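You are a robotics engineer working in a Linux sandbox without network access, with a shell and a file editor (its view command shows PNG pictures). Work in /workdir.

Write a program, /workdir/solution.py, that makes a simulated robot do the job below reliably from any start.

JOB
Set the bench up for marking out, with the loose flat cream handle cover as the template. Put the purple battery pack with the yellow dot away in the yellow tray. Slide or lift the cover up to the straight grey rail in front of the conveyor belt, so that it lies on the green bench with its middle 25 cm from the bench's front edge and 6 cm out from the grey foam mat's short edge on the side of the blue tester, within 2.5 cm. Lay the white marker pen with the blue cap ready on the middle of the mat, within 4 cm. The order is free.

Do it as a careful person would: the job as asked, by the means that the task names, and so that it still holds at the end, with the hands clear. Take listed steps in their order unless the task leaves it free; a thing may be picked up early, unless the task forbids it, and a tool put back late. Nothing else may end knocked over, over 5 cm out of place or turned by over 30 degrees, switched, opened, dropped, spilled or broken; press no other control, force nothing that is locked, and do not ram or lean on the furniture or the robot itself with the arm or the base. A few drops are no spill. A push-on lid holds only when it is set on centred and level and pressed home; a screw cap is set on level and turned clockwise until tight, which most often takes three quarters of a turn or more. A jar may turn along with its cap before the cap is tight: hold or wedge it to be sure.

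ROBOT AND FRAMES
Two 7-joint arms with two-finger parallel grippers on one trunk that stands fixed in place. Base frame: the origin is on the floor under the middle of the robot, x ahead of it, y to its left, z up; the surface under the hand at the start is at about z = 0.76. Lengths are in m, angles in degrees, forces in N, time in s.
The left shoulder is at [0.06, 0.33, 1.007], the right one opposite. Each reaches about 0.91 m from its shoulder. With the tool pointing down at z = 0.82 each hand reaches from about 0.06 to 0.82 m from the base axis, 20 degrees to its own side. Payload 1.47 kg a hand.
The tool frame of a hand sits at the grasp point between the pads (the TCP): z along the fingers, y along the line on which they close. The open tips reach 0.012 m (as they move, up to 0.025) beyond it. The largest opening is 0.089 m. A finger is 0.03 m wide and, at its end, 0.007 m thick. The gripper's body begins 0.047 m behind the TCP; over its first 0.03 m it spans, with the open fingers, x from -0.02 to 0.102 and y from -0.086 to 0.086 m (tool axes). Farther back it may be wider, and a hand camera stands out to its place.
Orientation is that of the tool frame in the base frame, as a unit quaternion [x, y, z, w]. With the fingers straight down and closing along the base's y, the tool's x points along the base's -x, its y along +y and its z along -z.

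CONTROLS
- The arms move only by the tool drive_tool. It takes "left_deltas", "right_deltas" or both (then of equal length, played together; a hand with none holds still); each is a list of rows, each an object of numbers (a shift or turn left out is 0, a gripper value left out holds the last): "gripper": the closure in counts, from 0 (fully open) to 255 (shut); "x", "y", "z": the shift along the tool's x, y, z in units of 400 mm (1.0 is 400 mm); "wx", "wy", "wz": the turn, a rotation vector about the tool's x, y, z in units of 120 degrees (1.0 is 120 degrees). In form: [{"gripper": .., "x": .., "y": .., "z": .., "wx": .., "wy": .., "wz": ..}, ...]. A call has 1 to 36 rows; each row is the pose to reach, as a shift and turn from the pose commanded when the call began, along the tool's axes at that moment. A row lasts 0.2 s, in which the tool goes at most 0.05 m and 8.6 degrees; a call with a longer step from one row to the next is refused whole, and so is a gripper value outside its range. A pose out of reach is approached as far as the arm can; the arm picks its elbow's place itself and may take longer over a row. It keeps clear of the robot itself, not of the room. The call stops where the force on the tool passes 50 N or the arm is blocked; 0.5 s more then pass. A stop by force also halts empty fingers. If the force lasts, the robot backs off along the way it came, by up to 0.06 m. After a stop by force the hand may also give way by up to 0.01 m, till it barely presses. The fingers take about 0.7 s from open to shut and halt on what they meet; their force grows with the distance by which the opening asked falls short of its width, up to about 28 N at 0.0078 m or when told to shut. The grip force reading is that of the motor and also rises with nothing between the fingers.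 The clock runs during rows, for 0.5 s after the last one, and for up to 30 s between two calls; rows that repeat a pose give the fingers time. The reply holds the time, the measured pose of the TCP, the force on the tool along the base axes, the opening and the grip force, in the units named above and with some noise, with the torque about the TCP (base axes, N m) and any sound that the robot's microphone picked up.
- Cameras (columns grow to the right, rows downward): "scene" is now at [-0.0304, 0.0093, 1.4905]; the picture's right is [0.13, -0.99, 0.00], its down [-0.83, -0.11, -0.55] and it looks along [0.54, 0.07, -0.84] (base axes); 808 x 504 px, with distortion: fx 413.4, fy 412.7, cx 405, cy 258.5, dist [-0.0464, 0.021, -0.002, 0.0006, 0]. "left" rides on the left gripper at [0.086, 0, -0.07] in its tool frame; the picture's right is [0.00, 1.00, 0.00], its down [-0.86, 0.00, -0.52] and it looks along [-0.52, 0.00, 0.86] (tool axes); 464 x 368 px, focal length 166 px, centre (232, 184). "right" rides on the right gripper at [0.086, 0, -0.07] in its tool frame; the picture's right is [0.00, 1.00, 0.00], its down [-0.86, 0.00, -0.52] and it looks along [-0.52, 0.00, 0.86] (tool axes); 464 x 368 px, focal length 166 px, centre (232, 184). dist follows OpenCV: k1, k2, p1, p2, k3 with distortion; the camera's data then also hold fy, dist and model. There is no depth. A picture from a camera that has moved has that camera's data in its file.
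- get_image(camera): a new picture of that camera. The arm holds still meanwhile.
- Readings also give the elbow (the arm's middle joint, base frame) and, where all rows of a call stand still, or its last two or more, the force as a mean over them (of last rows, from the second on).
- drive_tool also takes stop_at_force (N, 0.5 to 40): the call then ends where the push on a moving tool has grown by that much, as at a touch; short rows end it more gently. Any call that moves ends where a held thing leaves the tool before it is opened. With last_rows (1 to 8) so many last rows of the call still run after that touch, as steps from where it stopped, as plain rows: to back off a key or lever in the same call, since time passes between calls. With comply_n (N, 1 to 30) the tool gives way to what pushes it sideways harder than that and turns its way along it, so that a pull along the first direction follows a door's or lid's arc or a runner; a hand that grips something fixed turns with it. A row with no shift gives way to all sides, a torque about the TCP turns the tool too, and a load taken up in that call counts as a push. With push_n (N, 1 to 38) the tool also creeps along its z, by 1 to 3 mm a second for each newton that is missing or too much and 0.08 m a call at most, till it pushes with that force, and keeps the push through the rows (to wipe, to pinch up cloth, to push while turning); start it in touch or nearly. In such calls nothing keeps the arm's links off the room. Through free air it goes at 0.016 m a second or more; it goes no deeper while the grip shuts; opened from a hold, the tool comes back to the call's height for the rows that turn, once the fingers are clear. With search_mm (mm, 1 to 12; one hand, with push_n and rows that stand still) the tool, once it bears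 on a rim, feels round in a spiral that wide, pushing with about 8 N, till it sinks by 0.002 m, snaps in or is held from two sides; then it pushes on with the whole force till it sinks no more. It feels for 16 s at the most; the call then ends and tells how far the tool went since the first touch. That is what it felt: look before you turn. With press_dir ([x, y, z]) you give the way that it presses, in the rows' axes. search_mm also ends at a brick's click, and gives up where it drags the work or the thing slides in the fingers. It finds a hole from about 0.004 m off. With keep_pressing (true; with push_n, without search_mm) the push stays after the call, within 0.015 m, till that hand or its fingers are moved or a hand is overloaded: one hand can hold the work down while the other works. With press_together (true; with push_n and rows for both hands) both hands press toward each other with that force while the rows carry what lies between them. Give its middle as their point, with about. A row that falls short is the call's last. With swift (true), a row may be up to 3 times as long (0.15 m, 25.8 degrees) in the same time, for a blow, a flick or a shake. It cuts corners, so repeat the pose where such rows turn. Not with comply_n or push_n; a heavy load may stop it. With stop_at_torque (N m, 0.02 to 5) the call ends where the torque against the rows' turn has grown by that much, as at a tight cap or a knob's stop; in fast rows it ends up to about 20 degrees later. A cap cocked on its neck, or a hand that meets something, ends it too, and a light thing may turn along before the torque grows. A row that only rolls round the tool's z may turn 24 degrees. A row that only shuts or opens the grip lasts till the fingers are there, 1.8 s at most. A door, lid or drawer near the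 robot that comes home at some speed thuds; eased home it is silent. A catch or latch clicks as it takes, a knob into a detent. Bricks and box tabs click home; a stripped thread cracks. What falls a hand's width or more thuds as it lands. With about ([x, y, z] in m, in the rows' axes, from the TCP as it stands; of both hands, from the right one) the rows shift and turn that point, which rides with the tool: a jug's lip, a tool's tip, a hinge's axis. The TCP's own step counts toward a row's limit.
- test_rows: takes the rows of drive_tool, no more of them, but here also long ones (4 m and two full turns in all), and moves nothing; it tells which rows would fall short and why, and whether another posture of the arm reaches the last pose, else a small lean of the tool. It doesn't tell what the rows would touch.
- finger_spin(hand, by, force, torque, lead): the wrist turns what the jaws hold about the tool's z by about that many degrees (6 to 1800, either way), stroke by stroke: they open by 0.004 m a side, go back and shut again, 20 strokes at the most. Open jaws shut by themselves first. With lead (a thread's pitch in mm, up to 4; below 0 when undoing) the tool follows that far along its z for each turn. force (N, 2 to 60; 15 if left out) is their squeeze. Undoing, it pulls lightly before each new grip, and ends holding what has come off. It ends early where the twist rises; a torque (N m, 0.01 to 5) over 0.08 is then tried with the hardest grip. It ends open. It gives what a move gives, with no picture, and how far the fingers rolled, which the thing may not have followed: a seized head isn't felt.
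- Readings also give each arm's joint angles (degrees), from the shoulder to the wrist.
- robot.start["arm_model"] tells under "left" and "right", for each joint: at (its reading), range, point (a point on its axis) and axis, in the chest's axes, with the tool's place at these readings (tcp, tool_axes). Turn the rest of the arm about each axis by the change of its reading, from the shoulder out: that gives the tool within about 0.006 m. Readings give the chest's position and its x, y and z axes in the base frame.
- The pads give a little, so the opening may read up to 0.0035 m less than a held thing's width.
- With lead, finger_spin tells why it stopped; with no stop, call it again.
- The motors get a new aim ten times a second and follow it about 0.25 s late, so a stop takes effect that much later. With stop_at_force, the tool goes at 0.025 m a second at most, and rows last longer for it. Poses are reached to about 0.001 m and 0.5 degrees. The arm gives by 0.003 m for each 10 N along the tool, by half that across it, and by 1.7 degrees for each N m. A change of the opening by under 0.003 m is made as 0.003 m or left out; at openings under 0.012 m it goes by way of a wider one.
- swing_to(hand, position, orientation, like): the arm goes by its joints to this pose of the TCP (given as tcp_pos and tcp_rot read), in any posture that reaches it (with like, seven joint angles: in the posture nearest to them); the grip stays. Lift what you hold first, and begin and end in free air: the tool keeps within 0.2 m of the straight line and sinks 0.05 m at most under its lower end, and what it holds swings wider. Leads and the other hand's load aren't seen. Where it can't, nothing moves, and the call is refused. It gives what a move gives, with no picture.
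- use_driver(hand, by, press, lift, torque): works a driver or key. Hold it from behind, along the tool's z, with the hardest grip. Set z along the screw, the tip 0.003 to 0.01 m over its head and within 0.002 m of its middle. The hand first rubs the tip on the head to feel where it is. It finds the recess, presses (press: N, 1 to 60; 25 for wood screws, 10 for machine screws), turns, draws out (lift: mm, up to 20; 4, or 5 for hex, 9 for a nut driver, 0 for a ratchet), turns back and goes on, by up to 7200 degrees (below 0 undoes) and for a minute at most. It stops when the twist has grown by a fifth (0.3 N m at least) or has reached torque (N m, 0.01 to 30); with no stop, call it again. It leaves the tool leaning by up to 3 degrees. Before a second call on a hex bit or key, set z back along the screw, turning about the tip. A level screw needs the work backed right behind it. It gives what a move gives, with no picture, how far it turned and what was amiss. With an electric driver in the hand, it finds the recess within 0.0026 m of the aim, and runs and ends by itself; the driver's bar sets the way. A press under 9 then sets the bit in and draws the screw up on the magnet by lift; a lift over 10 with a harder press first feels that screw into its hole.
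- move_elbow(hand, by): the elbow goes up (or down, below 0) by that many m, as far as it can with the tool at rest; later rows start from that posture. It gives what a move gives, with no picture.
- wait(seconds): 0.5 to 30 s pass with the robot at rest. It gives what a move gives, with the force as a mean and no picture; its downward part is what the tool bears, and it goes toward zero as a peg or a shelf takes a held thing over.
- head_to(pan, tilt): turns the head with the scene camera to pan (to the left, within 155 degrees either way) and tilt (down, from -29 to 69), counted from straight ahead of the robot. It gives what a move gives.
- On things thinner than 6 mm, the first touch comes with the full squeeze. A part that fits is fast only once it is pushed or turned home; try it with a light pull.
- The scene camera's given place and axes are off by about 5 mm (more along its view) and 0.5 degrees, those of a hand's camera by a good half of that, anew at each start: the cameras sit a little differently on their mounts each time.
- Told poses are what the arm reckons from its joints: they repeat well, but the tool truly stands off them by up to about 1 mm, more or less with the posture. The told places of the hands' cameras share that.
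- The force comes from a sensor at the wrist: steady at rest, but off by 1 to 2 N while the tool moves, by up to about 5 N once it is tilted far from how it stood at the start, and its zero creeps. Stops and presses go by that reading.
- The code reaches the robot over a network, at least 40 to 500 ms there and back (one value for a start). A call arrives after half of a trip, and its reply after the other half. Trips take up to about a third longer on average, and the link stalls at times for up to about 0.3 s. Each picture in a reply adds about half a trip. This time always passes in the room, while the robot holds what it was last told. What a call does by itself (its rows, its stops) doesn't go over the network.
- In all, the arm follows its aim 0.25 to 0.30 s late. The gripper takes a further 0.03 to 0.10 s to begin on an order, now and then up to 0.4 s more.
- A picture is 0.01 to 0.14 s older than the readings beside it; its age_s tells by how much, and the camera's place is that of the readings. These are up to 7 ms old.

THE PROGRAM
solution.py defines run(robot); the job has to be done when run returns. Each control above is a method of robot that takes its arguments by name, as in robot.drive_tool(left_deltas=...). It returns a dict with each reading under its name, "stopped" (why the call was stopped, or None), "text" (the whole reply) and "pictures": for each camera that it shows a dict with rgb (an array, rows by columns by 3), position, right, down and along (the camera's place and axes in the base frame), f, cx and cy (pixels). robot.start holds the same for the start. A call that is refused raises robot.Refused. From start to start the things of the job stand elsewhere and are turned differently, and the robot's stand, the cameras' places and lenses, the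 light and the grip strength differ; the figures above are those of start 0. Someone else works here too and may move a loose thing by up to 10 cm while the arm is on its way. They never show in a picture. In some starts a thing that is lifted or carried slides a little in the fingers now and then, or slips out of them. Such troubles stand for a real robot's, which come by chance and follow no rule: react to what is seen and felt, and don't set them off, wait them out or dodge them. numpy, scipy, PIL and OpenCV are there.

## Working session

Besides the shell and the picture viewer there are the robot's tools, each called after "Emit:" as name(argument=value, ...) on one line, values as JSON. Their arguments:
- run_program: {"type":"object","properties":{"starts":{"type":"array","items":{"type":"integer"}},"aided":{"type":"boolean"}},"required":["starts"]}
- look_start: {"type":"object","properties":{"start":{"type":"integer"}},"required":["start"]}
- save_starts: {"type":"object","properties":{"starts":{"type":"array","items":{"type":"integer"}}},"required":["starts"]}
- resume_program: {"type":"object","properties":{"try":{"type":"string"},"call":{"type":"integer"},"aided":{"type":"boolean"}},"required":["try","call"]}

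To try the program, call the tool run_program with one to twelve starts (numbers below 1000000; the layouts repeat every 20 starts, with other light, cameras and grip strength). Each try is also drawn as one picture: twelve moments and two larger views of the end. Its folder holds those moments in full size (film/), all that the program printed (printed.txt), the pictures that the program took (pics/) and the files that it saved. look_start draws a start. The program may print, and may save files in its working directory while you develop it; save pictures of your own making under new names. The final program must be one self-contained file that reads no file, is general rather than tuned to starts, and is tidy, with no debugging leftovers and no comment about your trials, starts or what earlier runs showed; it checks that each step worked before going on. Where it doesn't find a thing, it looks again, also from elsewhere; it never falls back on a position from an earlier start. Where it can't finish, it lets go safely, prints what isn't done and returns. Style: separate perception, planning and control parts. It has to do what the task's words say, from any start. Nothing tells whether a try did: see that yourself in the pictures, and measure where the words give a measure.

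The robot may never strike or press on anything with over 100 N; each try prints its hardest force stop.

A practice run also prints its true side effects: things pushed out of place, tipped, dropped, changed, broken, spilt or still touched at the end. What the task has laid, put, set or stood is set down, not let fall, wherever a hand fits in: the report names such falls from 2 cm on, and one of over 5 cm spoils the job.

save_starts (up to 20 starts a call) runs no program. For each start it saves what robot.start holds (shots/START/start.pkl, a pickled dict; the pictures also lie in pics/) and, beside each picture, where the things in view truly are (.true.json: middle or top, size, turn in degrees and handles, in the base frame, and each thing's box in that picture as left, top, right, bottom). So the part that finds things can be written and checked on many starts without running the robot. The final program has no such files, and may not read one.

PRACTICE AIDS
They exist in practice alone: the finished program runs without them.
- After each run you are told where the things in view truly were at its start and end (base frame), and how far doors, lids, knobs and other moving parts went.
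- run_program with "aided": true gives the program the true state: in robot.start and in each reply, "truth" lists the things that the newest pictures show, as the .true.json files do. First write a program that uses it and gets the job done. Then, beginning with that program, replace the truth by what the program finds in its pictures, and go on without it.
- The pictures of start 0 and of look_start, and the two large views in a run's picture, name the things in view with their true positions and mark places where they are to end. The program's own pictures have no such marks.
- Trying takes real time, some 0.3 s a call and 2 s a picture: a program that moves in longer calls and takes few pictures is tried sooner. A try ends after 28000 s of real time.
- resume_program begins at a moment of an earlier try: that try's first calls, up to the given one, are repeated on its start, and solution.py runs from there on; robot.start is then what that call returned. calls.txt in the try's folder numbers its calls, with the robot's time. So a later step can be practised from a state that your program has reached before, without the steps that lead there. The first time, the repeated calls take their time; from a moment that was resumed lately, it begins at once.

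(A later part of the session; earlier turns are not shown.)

View /workdir/dev/sheet0.png

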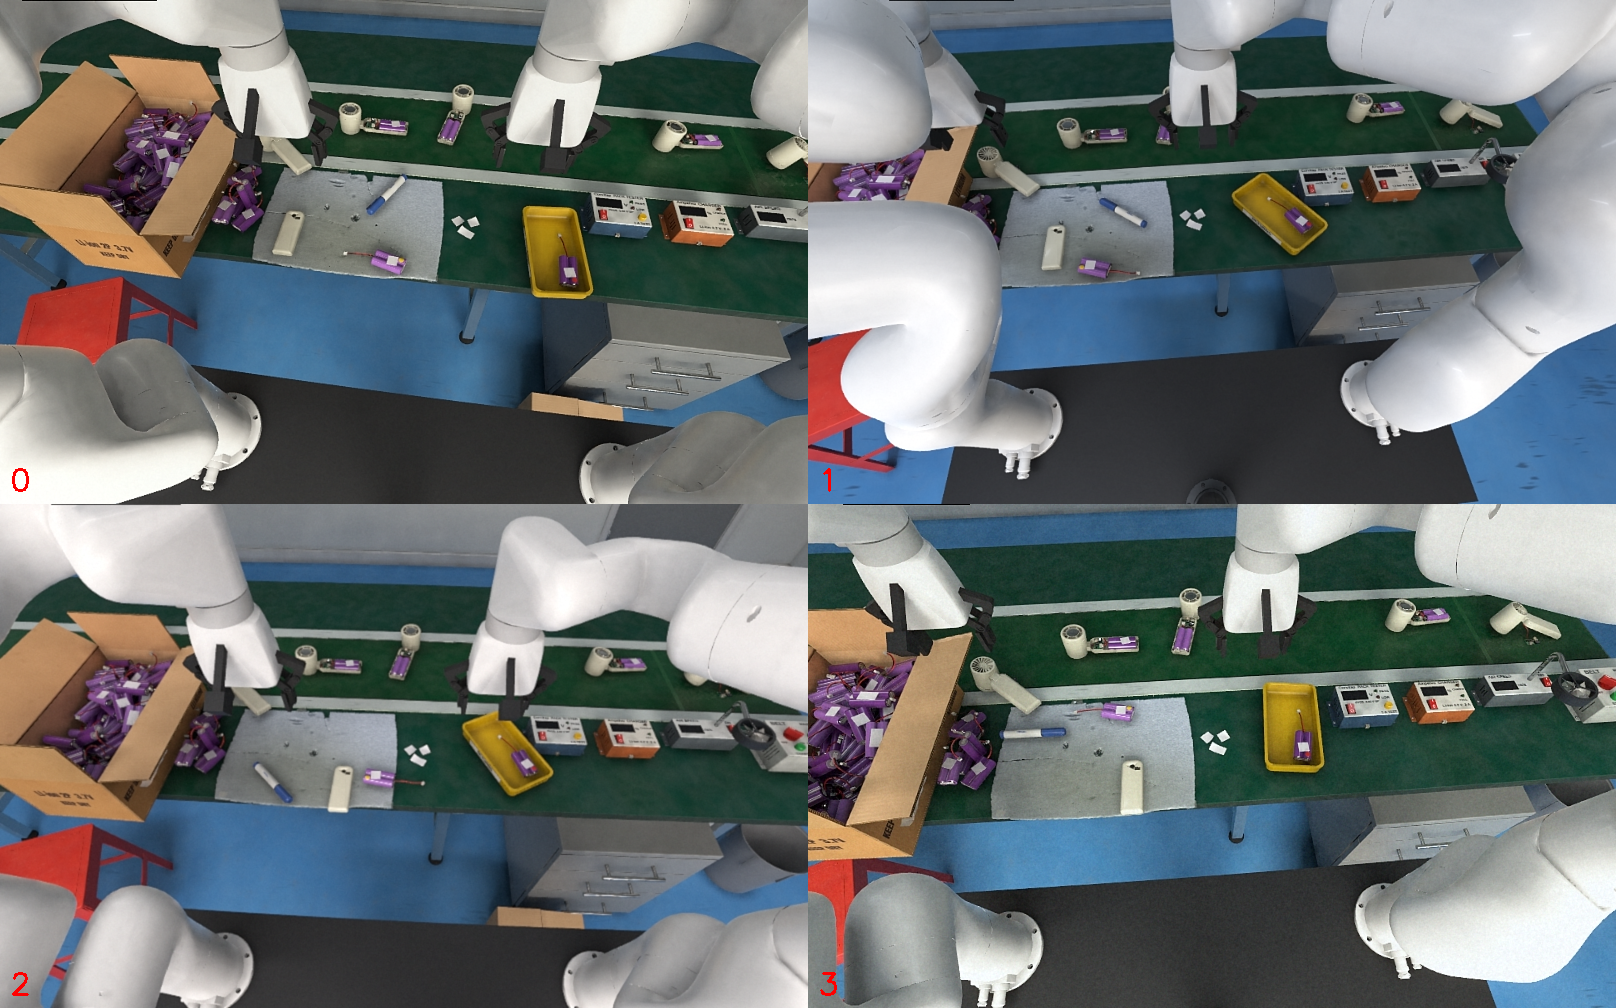

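View /workdir/dev/sheet1.png

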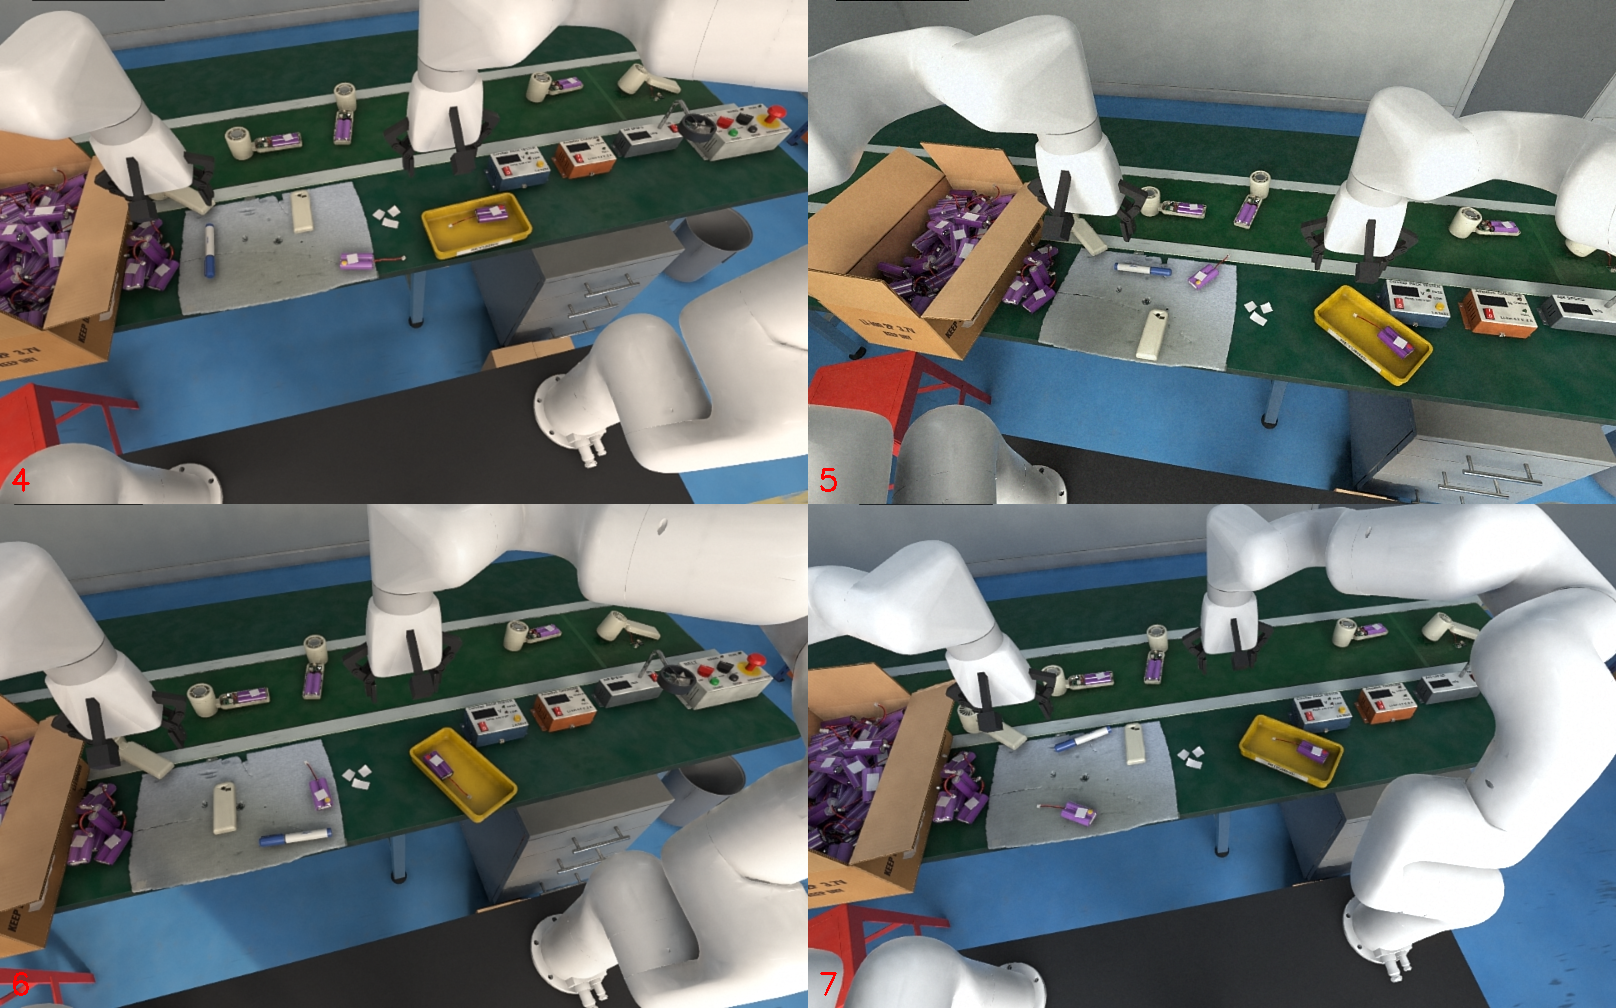

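View /workdir/dev/sheet2.png

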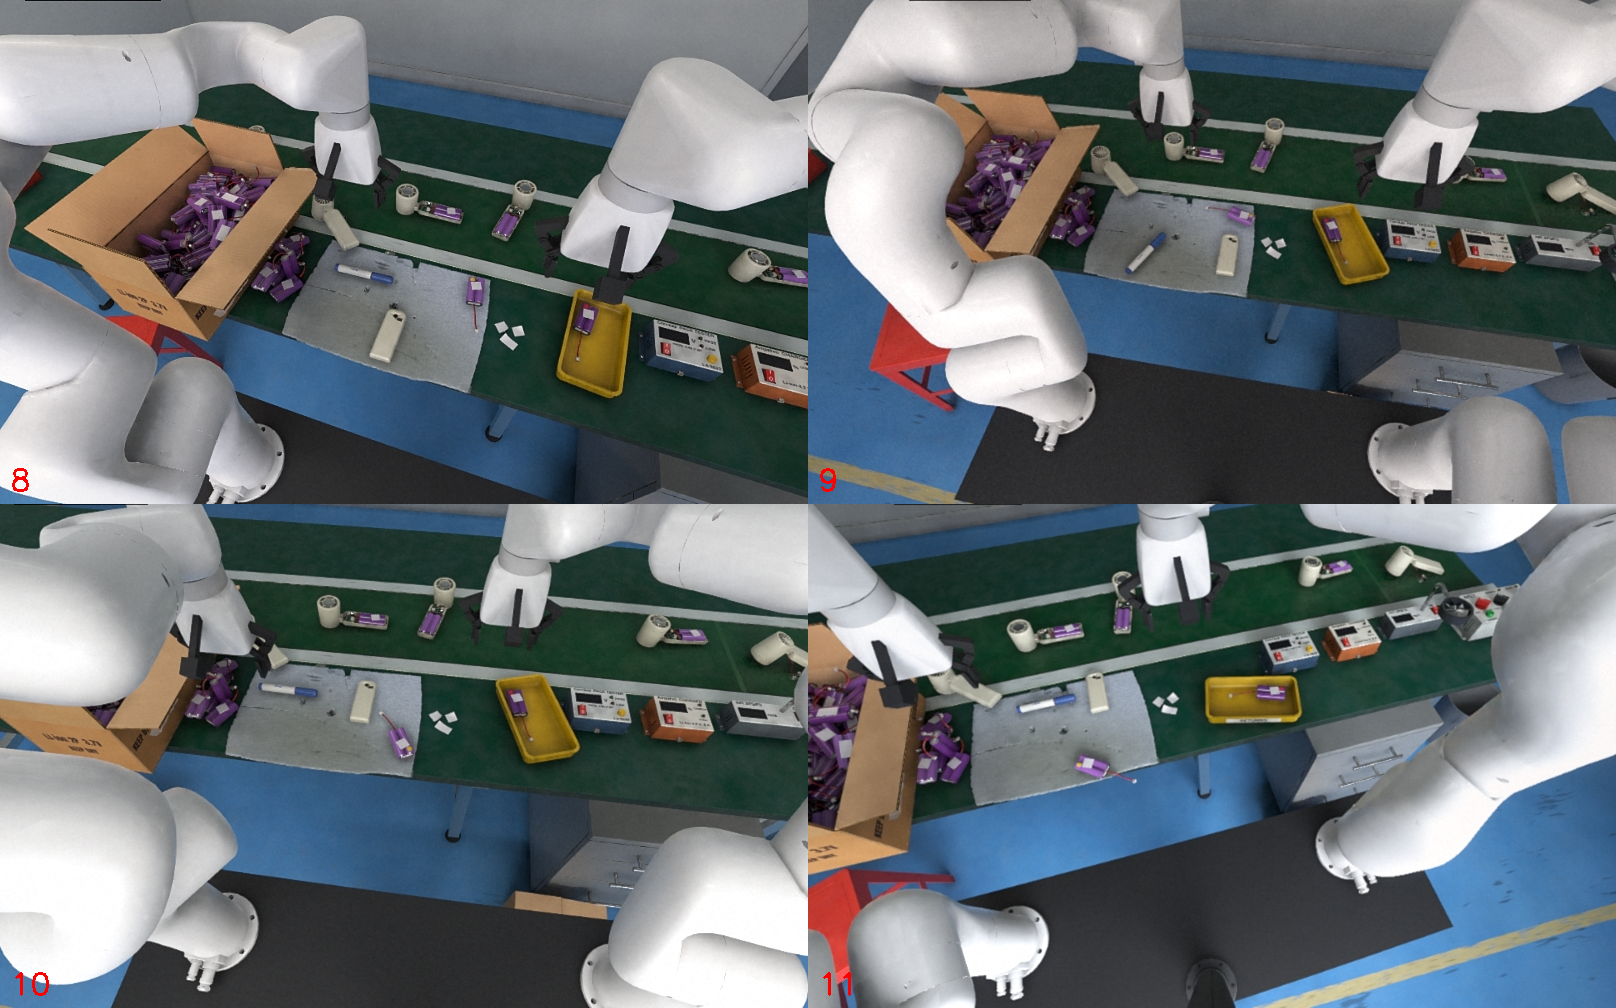

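View /workdir/dev/sheet3.png

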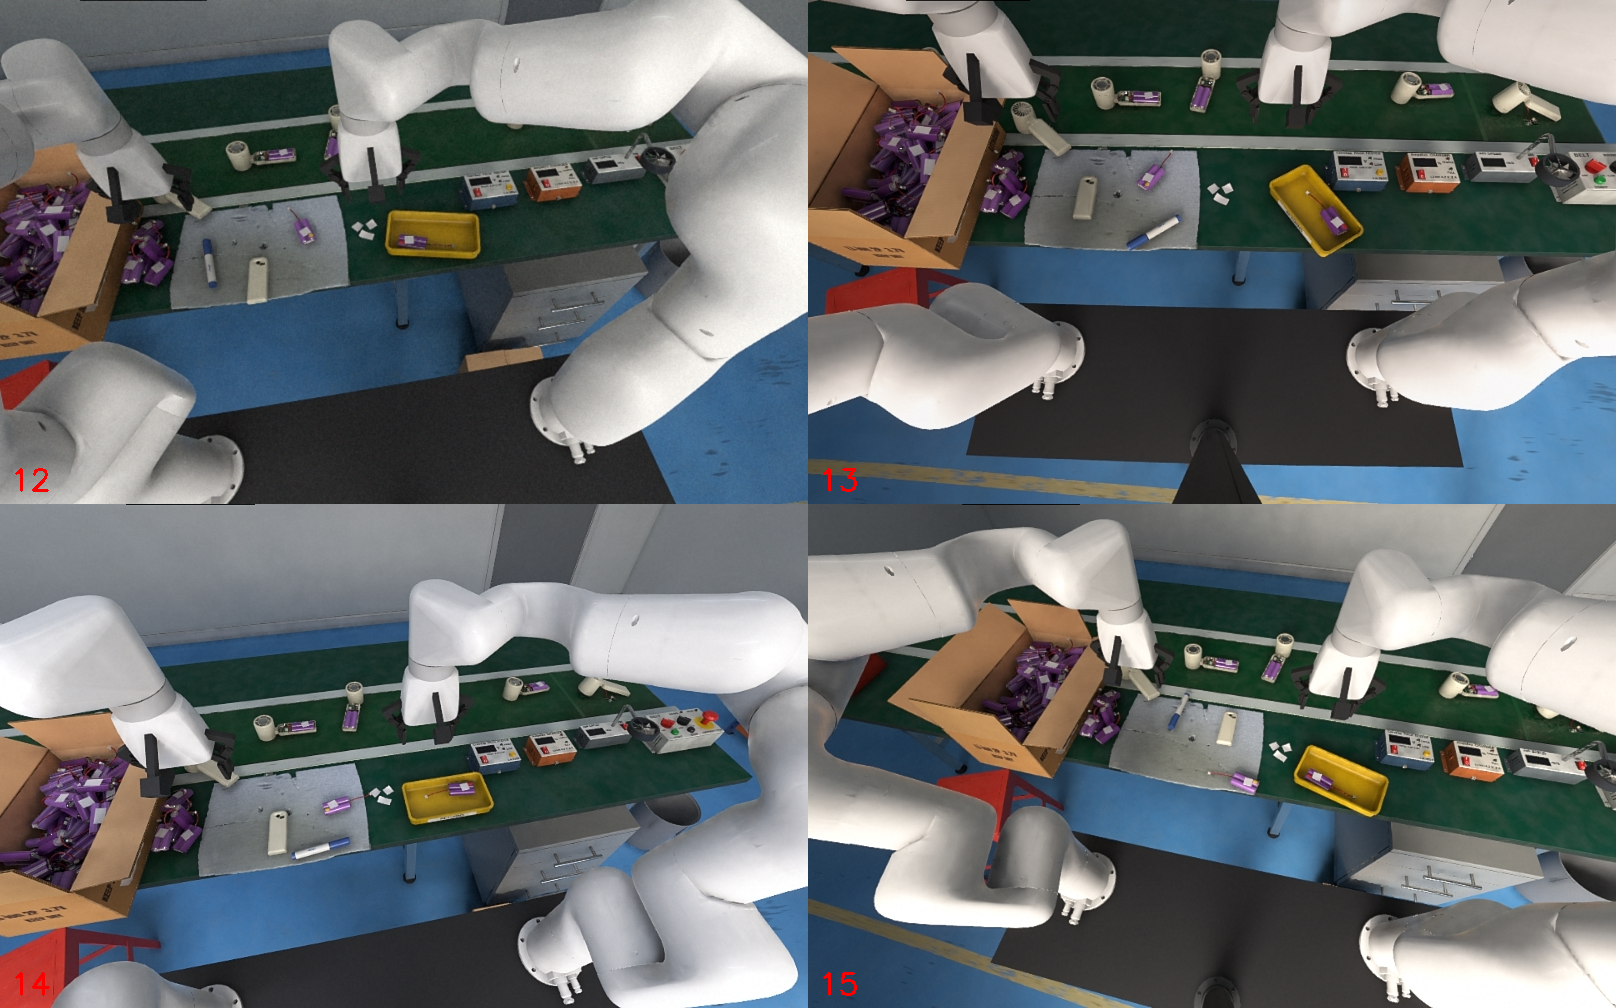

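View /workdir/dev/sheet4.png

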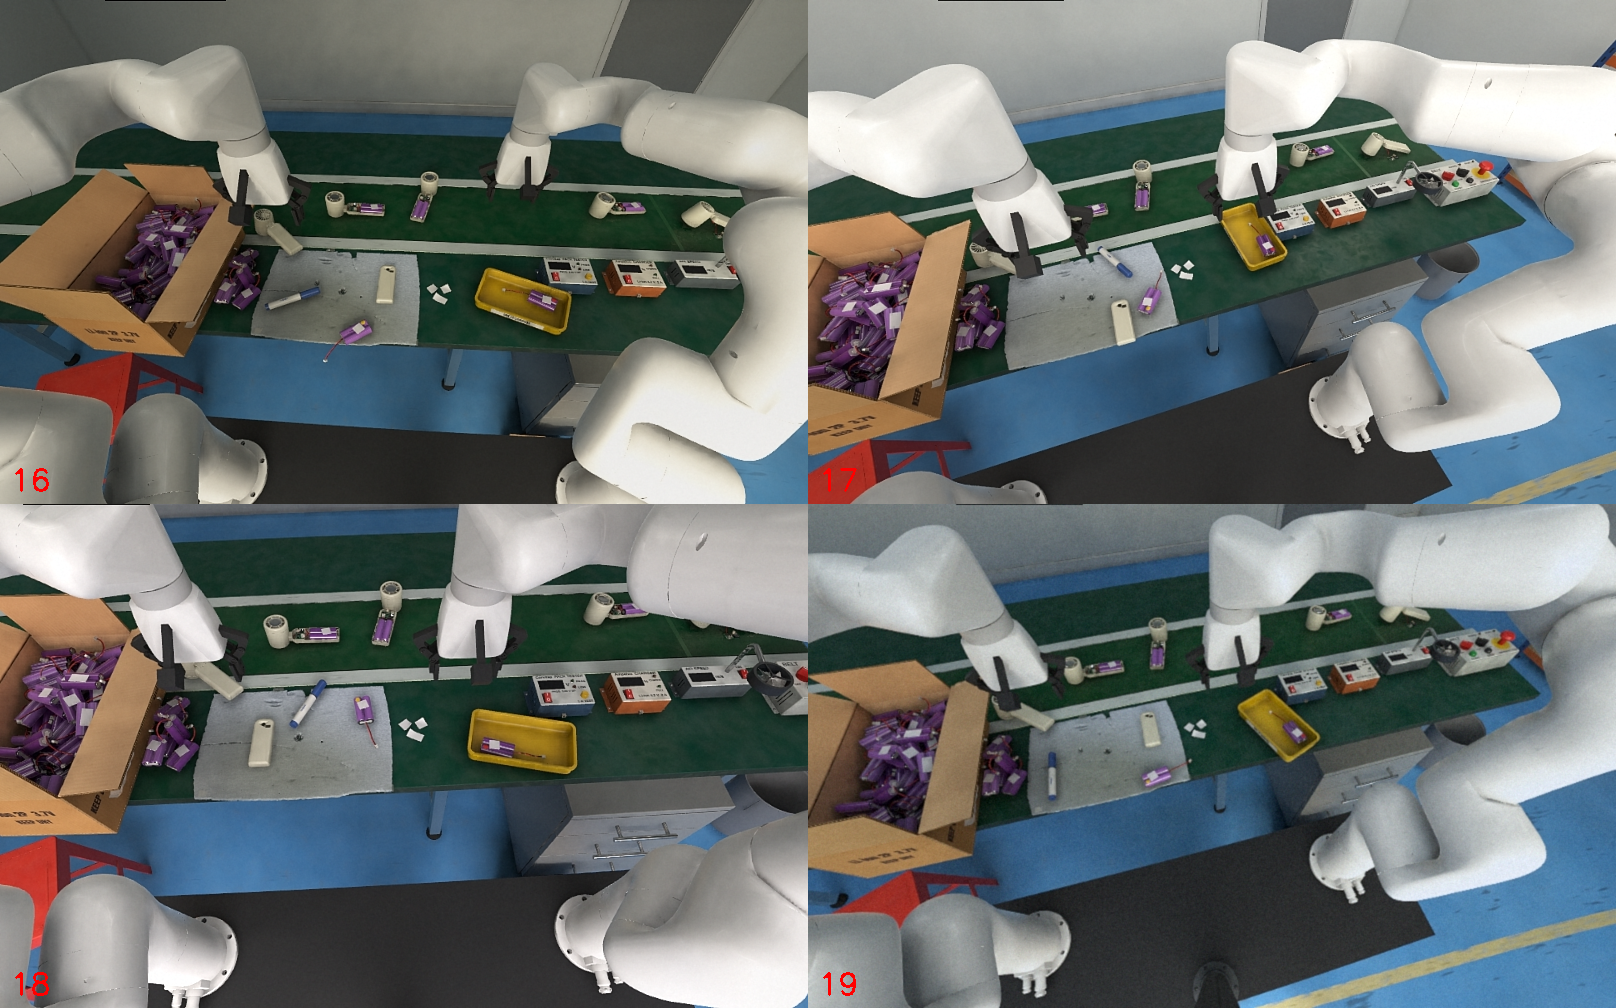

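```bash
cd /workdir; cat > dev/util.py <<'E'
import cv2, numpy as np, json, pickle
def project(cam,P):
    P=np.asarray(P,float)
    d=P-np.asarray(cam['position'])
    z=d@np.asarray(cam['along']); x=d@np.asarray(cam['right'])/z; y=d@np.asarray(cam['down'])/z
    if cam.get('dist') is not None:
        k1,k2,p1,p2,k3=cam['dist']; r2=x*x+y*y
        s=1+r2*(k1+r2*(k2+r2*k3))
        x,y=x*s+2*p1*x*y+p2*(r2+2*x*x), y*s+p1*(r2+2*y*y)+2*p2*x*y
    u=cam['cx']+cam['f']*x; v=cam['cy']+cam.get('fy',cam['f'])*y
    u=np.where(z>0.01,u,-1e4)
    return u,v
def ortho(cam,x0,x1,y0,y1,z,res):
    xs=np.arange(x1,x0,-res); ys=np.arange(y1,y0,-res)
    X,Y=np.meshgrid(xs,ys,indexing='ij')
    u,v=project(cam,np.dstack([X,Y,np.full_like(X,z)]))
    return cv2.remap(cam['rgb'],u.astype('f4'),v.astype('f4'),cv2.INTER_CUBIC)
def load(s): return pickle.load(open(f'/workdir/shots/{s}/start.pkl','rb'))
def truth(s):
    T={}
    for c in ['scene','left','right']:
        for t in json.load(open(f'/workdir/shots/{s}/pics/000_{c}.true.json'))['things']:
            T[t['name']]=t
    return T
def grid(im,x1,y1,res,step=0.05):
    im=im.copy()
    for x in np.arange(np.floor(x1/step)*step,x1-im.shape[0]*res,-step):
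        r=int(round((x1-x)/res)); cv2.line(im,(0,r),(im.shape[1],r),(255,0,0),1); cv2.putText(im,f'{x:.2f}',(2,r-2),0,0.4,(255,255,255),1)
    for y in np.arange(np.floor(y1/step)*step,y1-im.shape[1]*res,-step):
        c=int(round((y1-y)/res)); cv2.line(im,(c,0),(c,im.shape[0]),(255,0,0),1); cv2.putText(im,f'{y:.2f}',(c+2,12),0,0.4,(255,255,255),1)
    return im
def save(n,im): cv2.imwrite(n,im[...,::-1])
E
python3 - <<'E'
import sys; sys.path.insert(0,'/workdir/dev')
from util import *
d=load(0)
ims=[grid(ortho(d['pictures'][c],0.33,0.83,-0.5,0.6,0.76,0.001),0.83,0.6,0.001) for c in ['scene','right']]
save('/workdir/dev/o.png',np.vstack(ims))
E
```

```text
(no output)
```

View /workdir/dev/o.png

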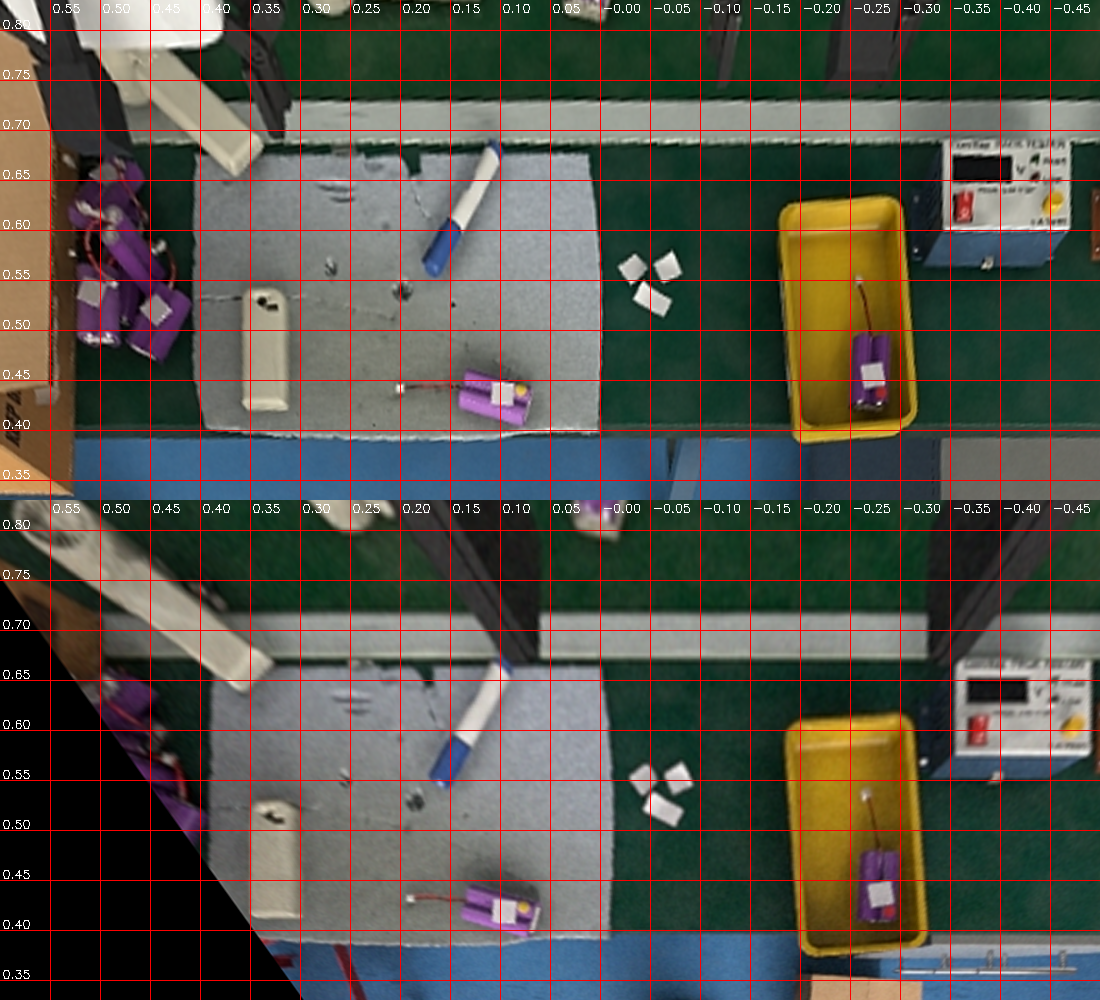

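Emit:
look_start(start=3)

```text
time_s: 0.0
left_tcp_pos: [0.4674, 0.346, 1.0437]
left_tcp_rot: [0.0, 1.0, 0.0, 0.0]
left_contact_force: [0.0, 0.0, 0.0]
left_wrist_torque: [0.0, 0.0, 0.0]
left_width: 0.089
left_gripper_force: 0.0
left_joint angles: [69.5, -30.9, -57.2, 117.5, -26.0, 81.4, -159.4]
left_elbow: [0.057, 0.4641, 1.273]
right_tcp_pos: [0.4489, -0.1106, 1.0239]
right_tcp_rot: [0.0, 1.0, 0.0, 0.0]
right_contact_force: [0.0, 0.0, 0.0]
right_wrist_torque: [0.0, 0.0, 0.0]
right_width: 0.089
right_gripper_force: 0.1
right_joint angles: [33.4, -6.2, -3.8, 114.3, -0.4, 71.8, -150.3]
right_elbow: [0.0789, -0.322, 1.3039]
chest position: [0.0002, 0.0, 1.007]
chest axes: [[1.0, -0.0002, 0.0], [0.0002, 1.0, 0.0], [0.0, 0.0, 1.0]]
head pan, tilt: [-4.6, 59.9]
pictures: runs/002_start3/pics/000_scene.png, runs/002_start3/pics/000_right.png, runs/002_start3/pics/000_left.png
```

View /workdir/runs/002_start3/pics/000_scene.png

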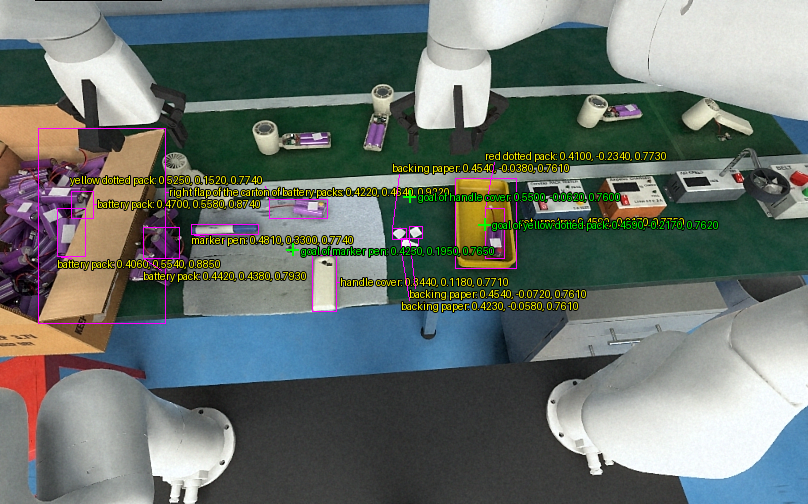

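```bash
cd /workdir; python3 - <<'E'
import sys; sys.path.insert(0,'/workdir/dev')
from util import *
ims=[]
for s in range(20):
    d=load(s)
    ims.append(d['pictures']['right']['rgb'])
save('/workdir/dev/o.png',np.vstack([np.hstack(ims[i:i+4]) for i in range(0,12,4)]))
for s in range(20):
    d=load(s)
    print(s,[ (c,p['f'],p['cx'],p['cy'],p.get('dist')) for c,p in d['pictures'].items() if c!='scene'], d['pictures']['scene']['f'],d['left_joint angles'],d['right_joint angles'])
E
```

```text
0 [('right', 166.1, 232.0, 184.0, None), ('left', 166.1, 232.0, 184.0, None)] 413.4 [42.4, -26.5, -20.7, 122.5, -9.1, 82.5, -155.0] [43.5, -8.3, -14.2, 110.3, -2.1, 77.7, -150.0]
1 [('right', 166.1, 232.0, 184.0, None), ('left', 166.1, 232.0, 184.0, None)] 371.3 [-86.2, -27.8, 66.9, 112.7, 25.8, 80.0, 153.3] [25.8, 3.9, 11.0, 100.4, -0.8, 75.7, -143.0]
2 [('right', 166.1, 232.0, 184.0, None), ('left', 166.1, 232.0, 184.0, None)] 392.3 [86.4, -47.2, -46.7, 121.5, -32.4, 94.4, -132.1] [46.8, -8.5, -17.5, 115.5, -2.7, 72.6, -149.7]
3 [('right', 166.1, 232.0, 184.0, None), ('left', 166.1, 232.0, 184.0, None)] 405.6 [69.5, -30.9, -57.2, 117.5, -26.0, 81.4, -159.4] [33.4, -6.2, -3.8, 114.3, -0.4, 71.8, -150.3]
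4 [('right', 166.1, 232.0, 184.0, None), ('left', 166.1, 232.0, 184.0, None)] 406.3 [80.4, -21.2, -62.2, 122.7, -20.1, 68.8, -152.6] [82.1, -25.7, -49.9, 122.5, -20.0, 75.7, -139.6]
5 [('right', 166.1, 232.0, 184.0, None), ('left', 166.1, 232.0, 184.0, None)] 409.4 [59.9, -34.7, -33.6, 124.0, -18.4, 86.1, -147.4] [65.4, -11.5, -35.9, 121.3, -7.2, 68.2, -147.3]
6 [('right', 166.1, 232.0, 184.0, None), ('left', 166.1, 232.0, 184.0, None)] 421.7 [74.5, -28.6, -52.0, 123.2, -22.8, 76.4, -148.3] [83.4, -17.7, -49.8, 114.5, -13.6, 77.4, -141.9]
7 [('right', 166.1, 232.0, 184.0, None), ('left', 166.1, 232.0, 184.0, None)] 391.1 [89.9, -29.4, -66.3, 121.0, -27.9, 73.7, -145.0] [-20.4, 15.6, 45.3, 101.7, -12.0, 67.6, -151.5]
8 [('right', 166.1, 232.0, 184.0, None), ('left', 166.1, 232.0, 184.0, None)] 410.8 [75.7, -25.3, -58.3, 119.6, -22.1, 75.4, -154.2] [48.2, -18.4, -11.0, 119.0, -3.6, 79.1, -141.7]
9 [('right', 166.1, 232.0, 184.0, None), ('left', 166.1, 232.0, 184.0, None)] 357.7 [-24.0, 18.2, 43.4, 96.3, -13.2, 70.7, -157.7] [78.9, -33.7, -45.1, 119.8, -23.2, 85.8, -139.1]
10 [('right', 166.1, 232.0, 184.0, None), ('left', 166.1, 232.0, 184.0, None)] 420.5 [-56.7, -29.3, 46.0, 131.3, 21.8, 71.3, 158.0] [-8.9, 25.1, 41.3, 90.3, -17.3, 71.2, -144.8]
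11 [('right', 166.1, 232.0, 184.0, None), ('left', 166.1, 232.0, 184.0, None)] 367.1 [72.3, -36.3, -53.9, 125.8, -29.2, 79.1, -149.5] [26.4, -4.5, 4.2, 108.6, 0.3, 75.8, -149.5]
12 [('right', 166.1, 232.0, 184.0, None), ('left', 166.1, 232.0, 184.0, None)] 371.2 [-58.0, -12.3, 50.8, 122.8, 10.5, 65.3, 167.7] [20.2, 5.3, 16.8, 108.5, -1.7, 66.5, -142.3]
13 [('right', 166.1, 232.0, 184.0, None), ('left', 166.1, 232.0, 184.0, None)] 359.6 [26.5, -29.4, -19.4, 128.1, -9.6, 80.0, -168.8] [32.3, -5.6, -2.8, 117.0, -0.3, 68.6, -150.4]
14 [('right', 166.1, 232.0, 184.0, None), ('left', 166.1, 232.0, 184.0, None)] 338.8 [66.2, -40.6, -38.0, 127.1, -23.7, 87.1, -143.3] [83.3, -19.2, -50.4, 118.6, -15.2, 74.4, -141.4]
15 [('right', 166.1, 232.0, 184.0, None), ('left', 166.1, 232.0, 184.0, None)] 324.0 [73.8, -34.9, -53.9, 126.1, -28.2, 77.8, -148.1] [32.3, -5.9, -2.9, 116.9, -0.3, 69.0, -150.5]
16 [('right', 166.1, 232.0, 184.0, None), ('left', 166.1, 232.0, 184.0, None)] 355.2 [68.0, -29.7, -46.9, 119.6, -21.4, 82.4, -151.8] [-25.8, 28.0, 48.8, 87.9, -21.6, 74.0, -154.3]
17 [('right', 166.1, 232.0, 184.0, None), ('left', 166.1, 232.0, 184.0, None)] 337.3 [61.0, -22.6, -22.4, 120.2, -8.5, 81.0, -138.5] [78.0, -36.4, -46.2, 125.7, -25.7, 82.1, -138.2]
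18 [('right', 166.1, 232.0, 184.0, None), ('left', 166.1, 232.0, 184.0, None)] 415.2 [75.9, -33.0, -57.5, 126.4, -28.5, 74.8, -148.8] [47.0, -8.5, -18.7, 121.9, -3.0, 66.1, -150.3]
19 [('right', 166.1, 232.0, 184.0, None), ('left', 166.1, 232.0, 184.0, None)] 325.7 [76.2, -19.3, -53.1, 119.2, -16.0, 73.2, -150.6] [82.5, -24.1, -51.4, 124.9, -19.6, 71.7, -139.8]
```

View /workdir/dev/o.png

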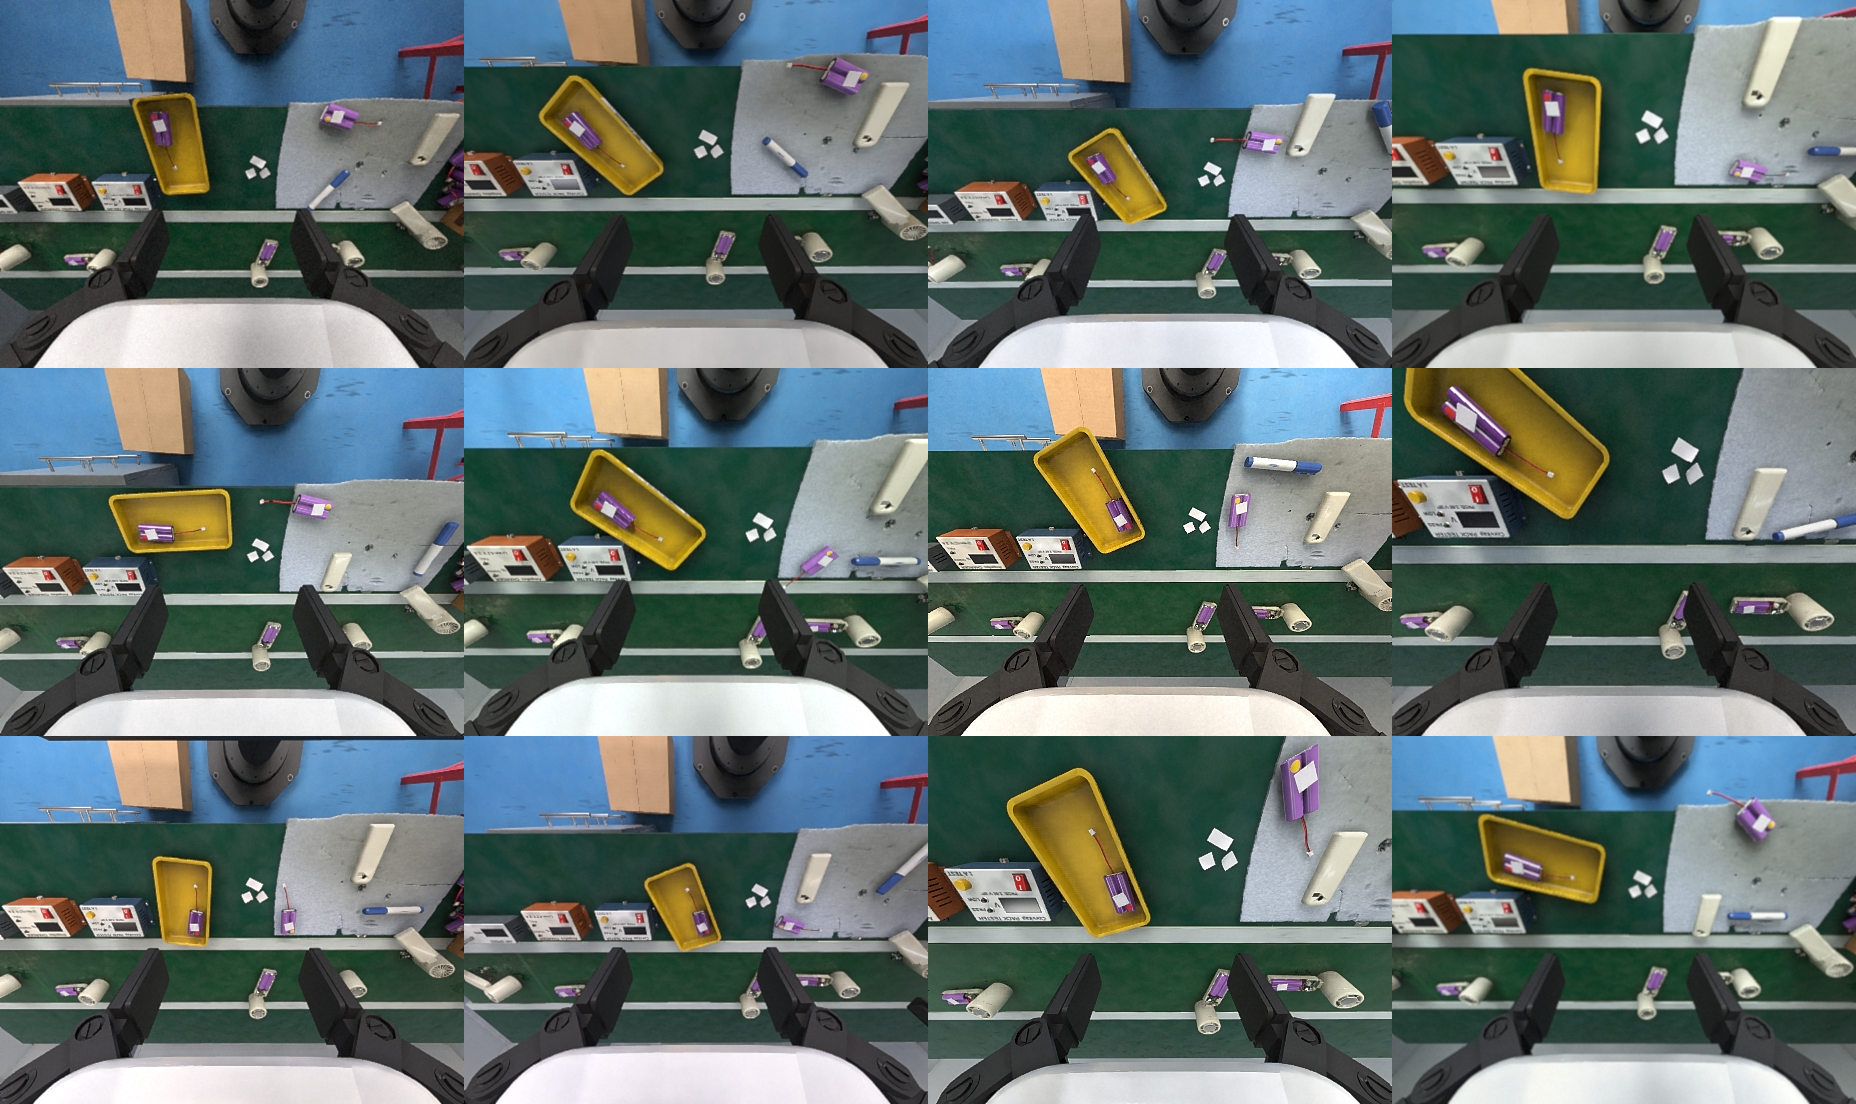

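```bash
cd /workdir; cat > solution.py <<'E'
import numpy as np, pickle, time
from scipy.spatial.transform import Rotation as Rot
def down(yaw):
    c,s=np.cos(np.radians(yaw)),np.sin(np.radians(yaw))
    return Rot.from_matrix(np.array([[c,s,0],[s,-c,0],[0,0,-1.]]))
class A:
    def __init__(s,robot): s.r=robot; s.st=robot.start; s.n=0
    def pose(s,h): return np.array(s.st[h+'_tcp_pos']),Rot.from_quat(s.st[h+'_tcp_rot'])
    def rows(s,h,p,R,g=None,step=0.04):
        p0,R0=s.pose(h); R=R0 if R is None else R
        d=R0.inv().apply(np.array(p)-p0); w=(R0.inv()*R).as_rotvec()
        n=int(max(1,np.ceil(np.linalg.norm(d)/step),np.ceil(np.degrees(np.linalg.norm(w))/7.5)))
        out=[]
        for i in range(1,n+1):
            a=d*i/n/0.4; b=np.degrees(w)*i/n/120
            r=dict(x=a[0],y=a[1],z=a[2],wx=b[0],wy=b[1],wz=b[2]); r={k:float(v) for k,v in r.items()}
            if g is not None: r['gripper']=g
            out.append(r)
        return out
    def go(s,h,p,R=None,g=None,step=0.04,**kw):
        s.st=s.r.drive_tool(**{h+'_deltas':s.rows(h,p,R,g,step)},**kw)
        print('go',h,np.round(p,4),'->',s.st[h+'_tcp_pos'],s.st['stopped'],'w',s.st[h+'_width'],'F',s.st[h+'_contact_force'],s.st[h+'_joint angles'],'t',s.st['time_s'],list(s.st.get('pictures',{})))
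        return s.st
    def pic(s,c):
        r=s.r.get_image(camera=c); s.n+=1
        pickle.dump(r,open(f'p{s.n:02d}_{c}.pkl','wb')); return r
def run(robot):
    a=A(robot)
    for h,p,y in [('left',[0.65,-0.062,0.785],-90),('left',[0.65,-0.062,0.785],90),('left',[0.65,-0.112,0.785],90),('right',[0.47,0.325,0.785],180),('right',[0.55,0.14,0.785],90),('right',[0.55,0.14,0.785],-90)]:
        r=robot.test_rows(**{h+'_deltas':a.rows(h,p,down(y))})
        print('TEST',h,p,y,{k:v for k,v in r.items() if k not in('pictures','truth')})
    r=a.go('right',[0.55,-0.12,0.95],down(180)); print(r['text']); print(r.keys())
    r=a.pic('right'); print(r['text'])
    for g in [0,40,80,110,140,170,200,230,255]:
        a.go('right',[0.46,-0.11,0.80],down(180),g)
        a.go('right',[0.46,-0.11,0.795],down(180),g)
        r=a.go('right',[0.46,-0.11,0.76],down(180),None,step=0.002,stop_at_force=3)
        if g==0: print(r['text'])
        r=robot.wait(seconds=0.5); a.st=r; print('  rest',g,r['right_tcp_pos'],r['right_contact_force'],r['right_width'])
    a.go('right',[0.46,-0.11,0.85],down(180))
    a.go('right',[0.695,-0.11,0.85],down(180))
    a.go('right',[0.695,-0.11,0.78],down(180),step=0.002,stop_at_force=3)
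    a.go('right',[0.695,-0.11,0.85],down(180))
    a.go('right',[0.64,-0.11,0.85],down(180))
    a.go('right',[0.64,-0.11,0.79],down(180))
    a.go('right',[0.68,-0.11,0.789],down(180),step=0.002,stop_at_force=3)
    a.go('right',[0.63,-0.11,0.80],down(180))
    a.go('right',[0.60,-0.08,0.88],down(180),0); a.pic('right'); a.pic('scene')
    r=a.r.head_to(pan=10,tilt=45); a.st=r; print(r['text'],list(r.get('pictures',{})))
    a.go('left',[0.45,0.2,0.95],down(180)); a.pic('left')
    a.go('left',[0.45,0.2,0.95],down(90)); a.pic('left'); a.pic('scene')
    a.go('right',[0.45,-0.12,0.95],down(180)); a.go('right',[0.45,-0.12,0.95],down(150));a.pic('right')
E
```

```text
(no output)
```

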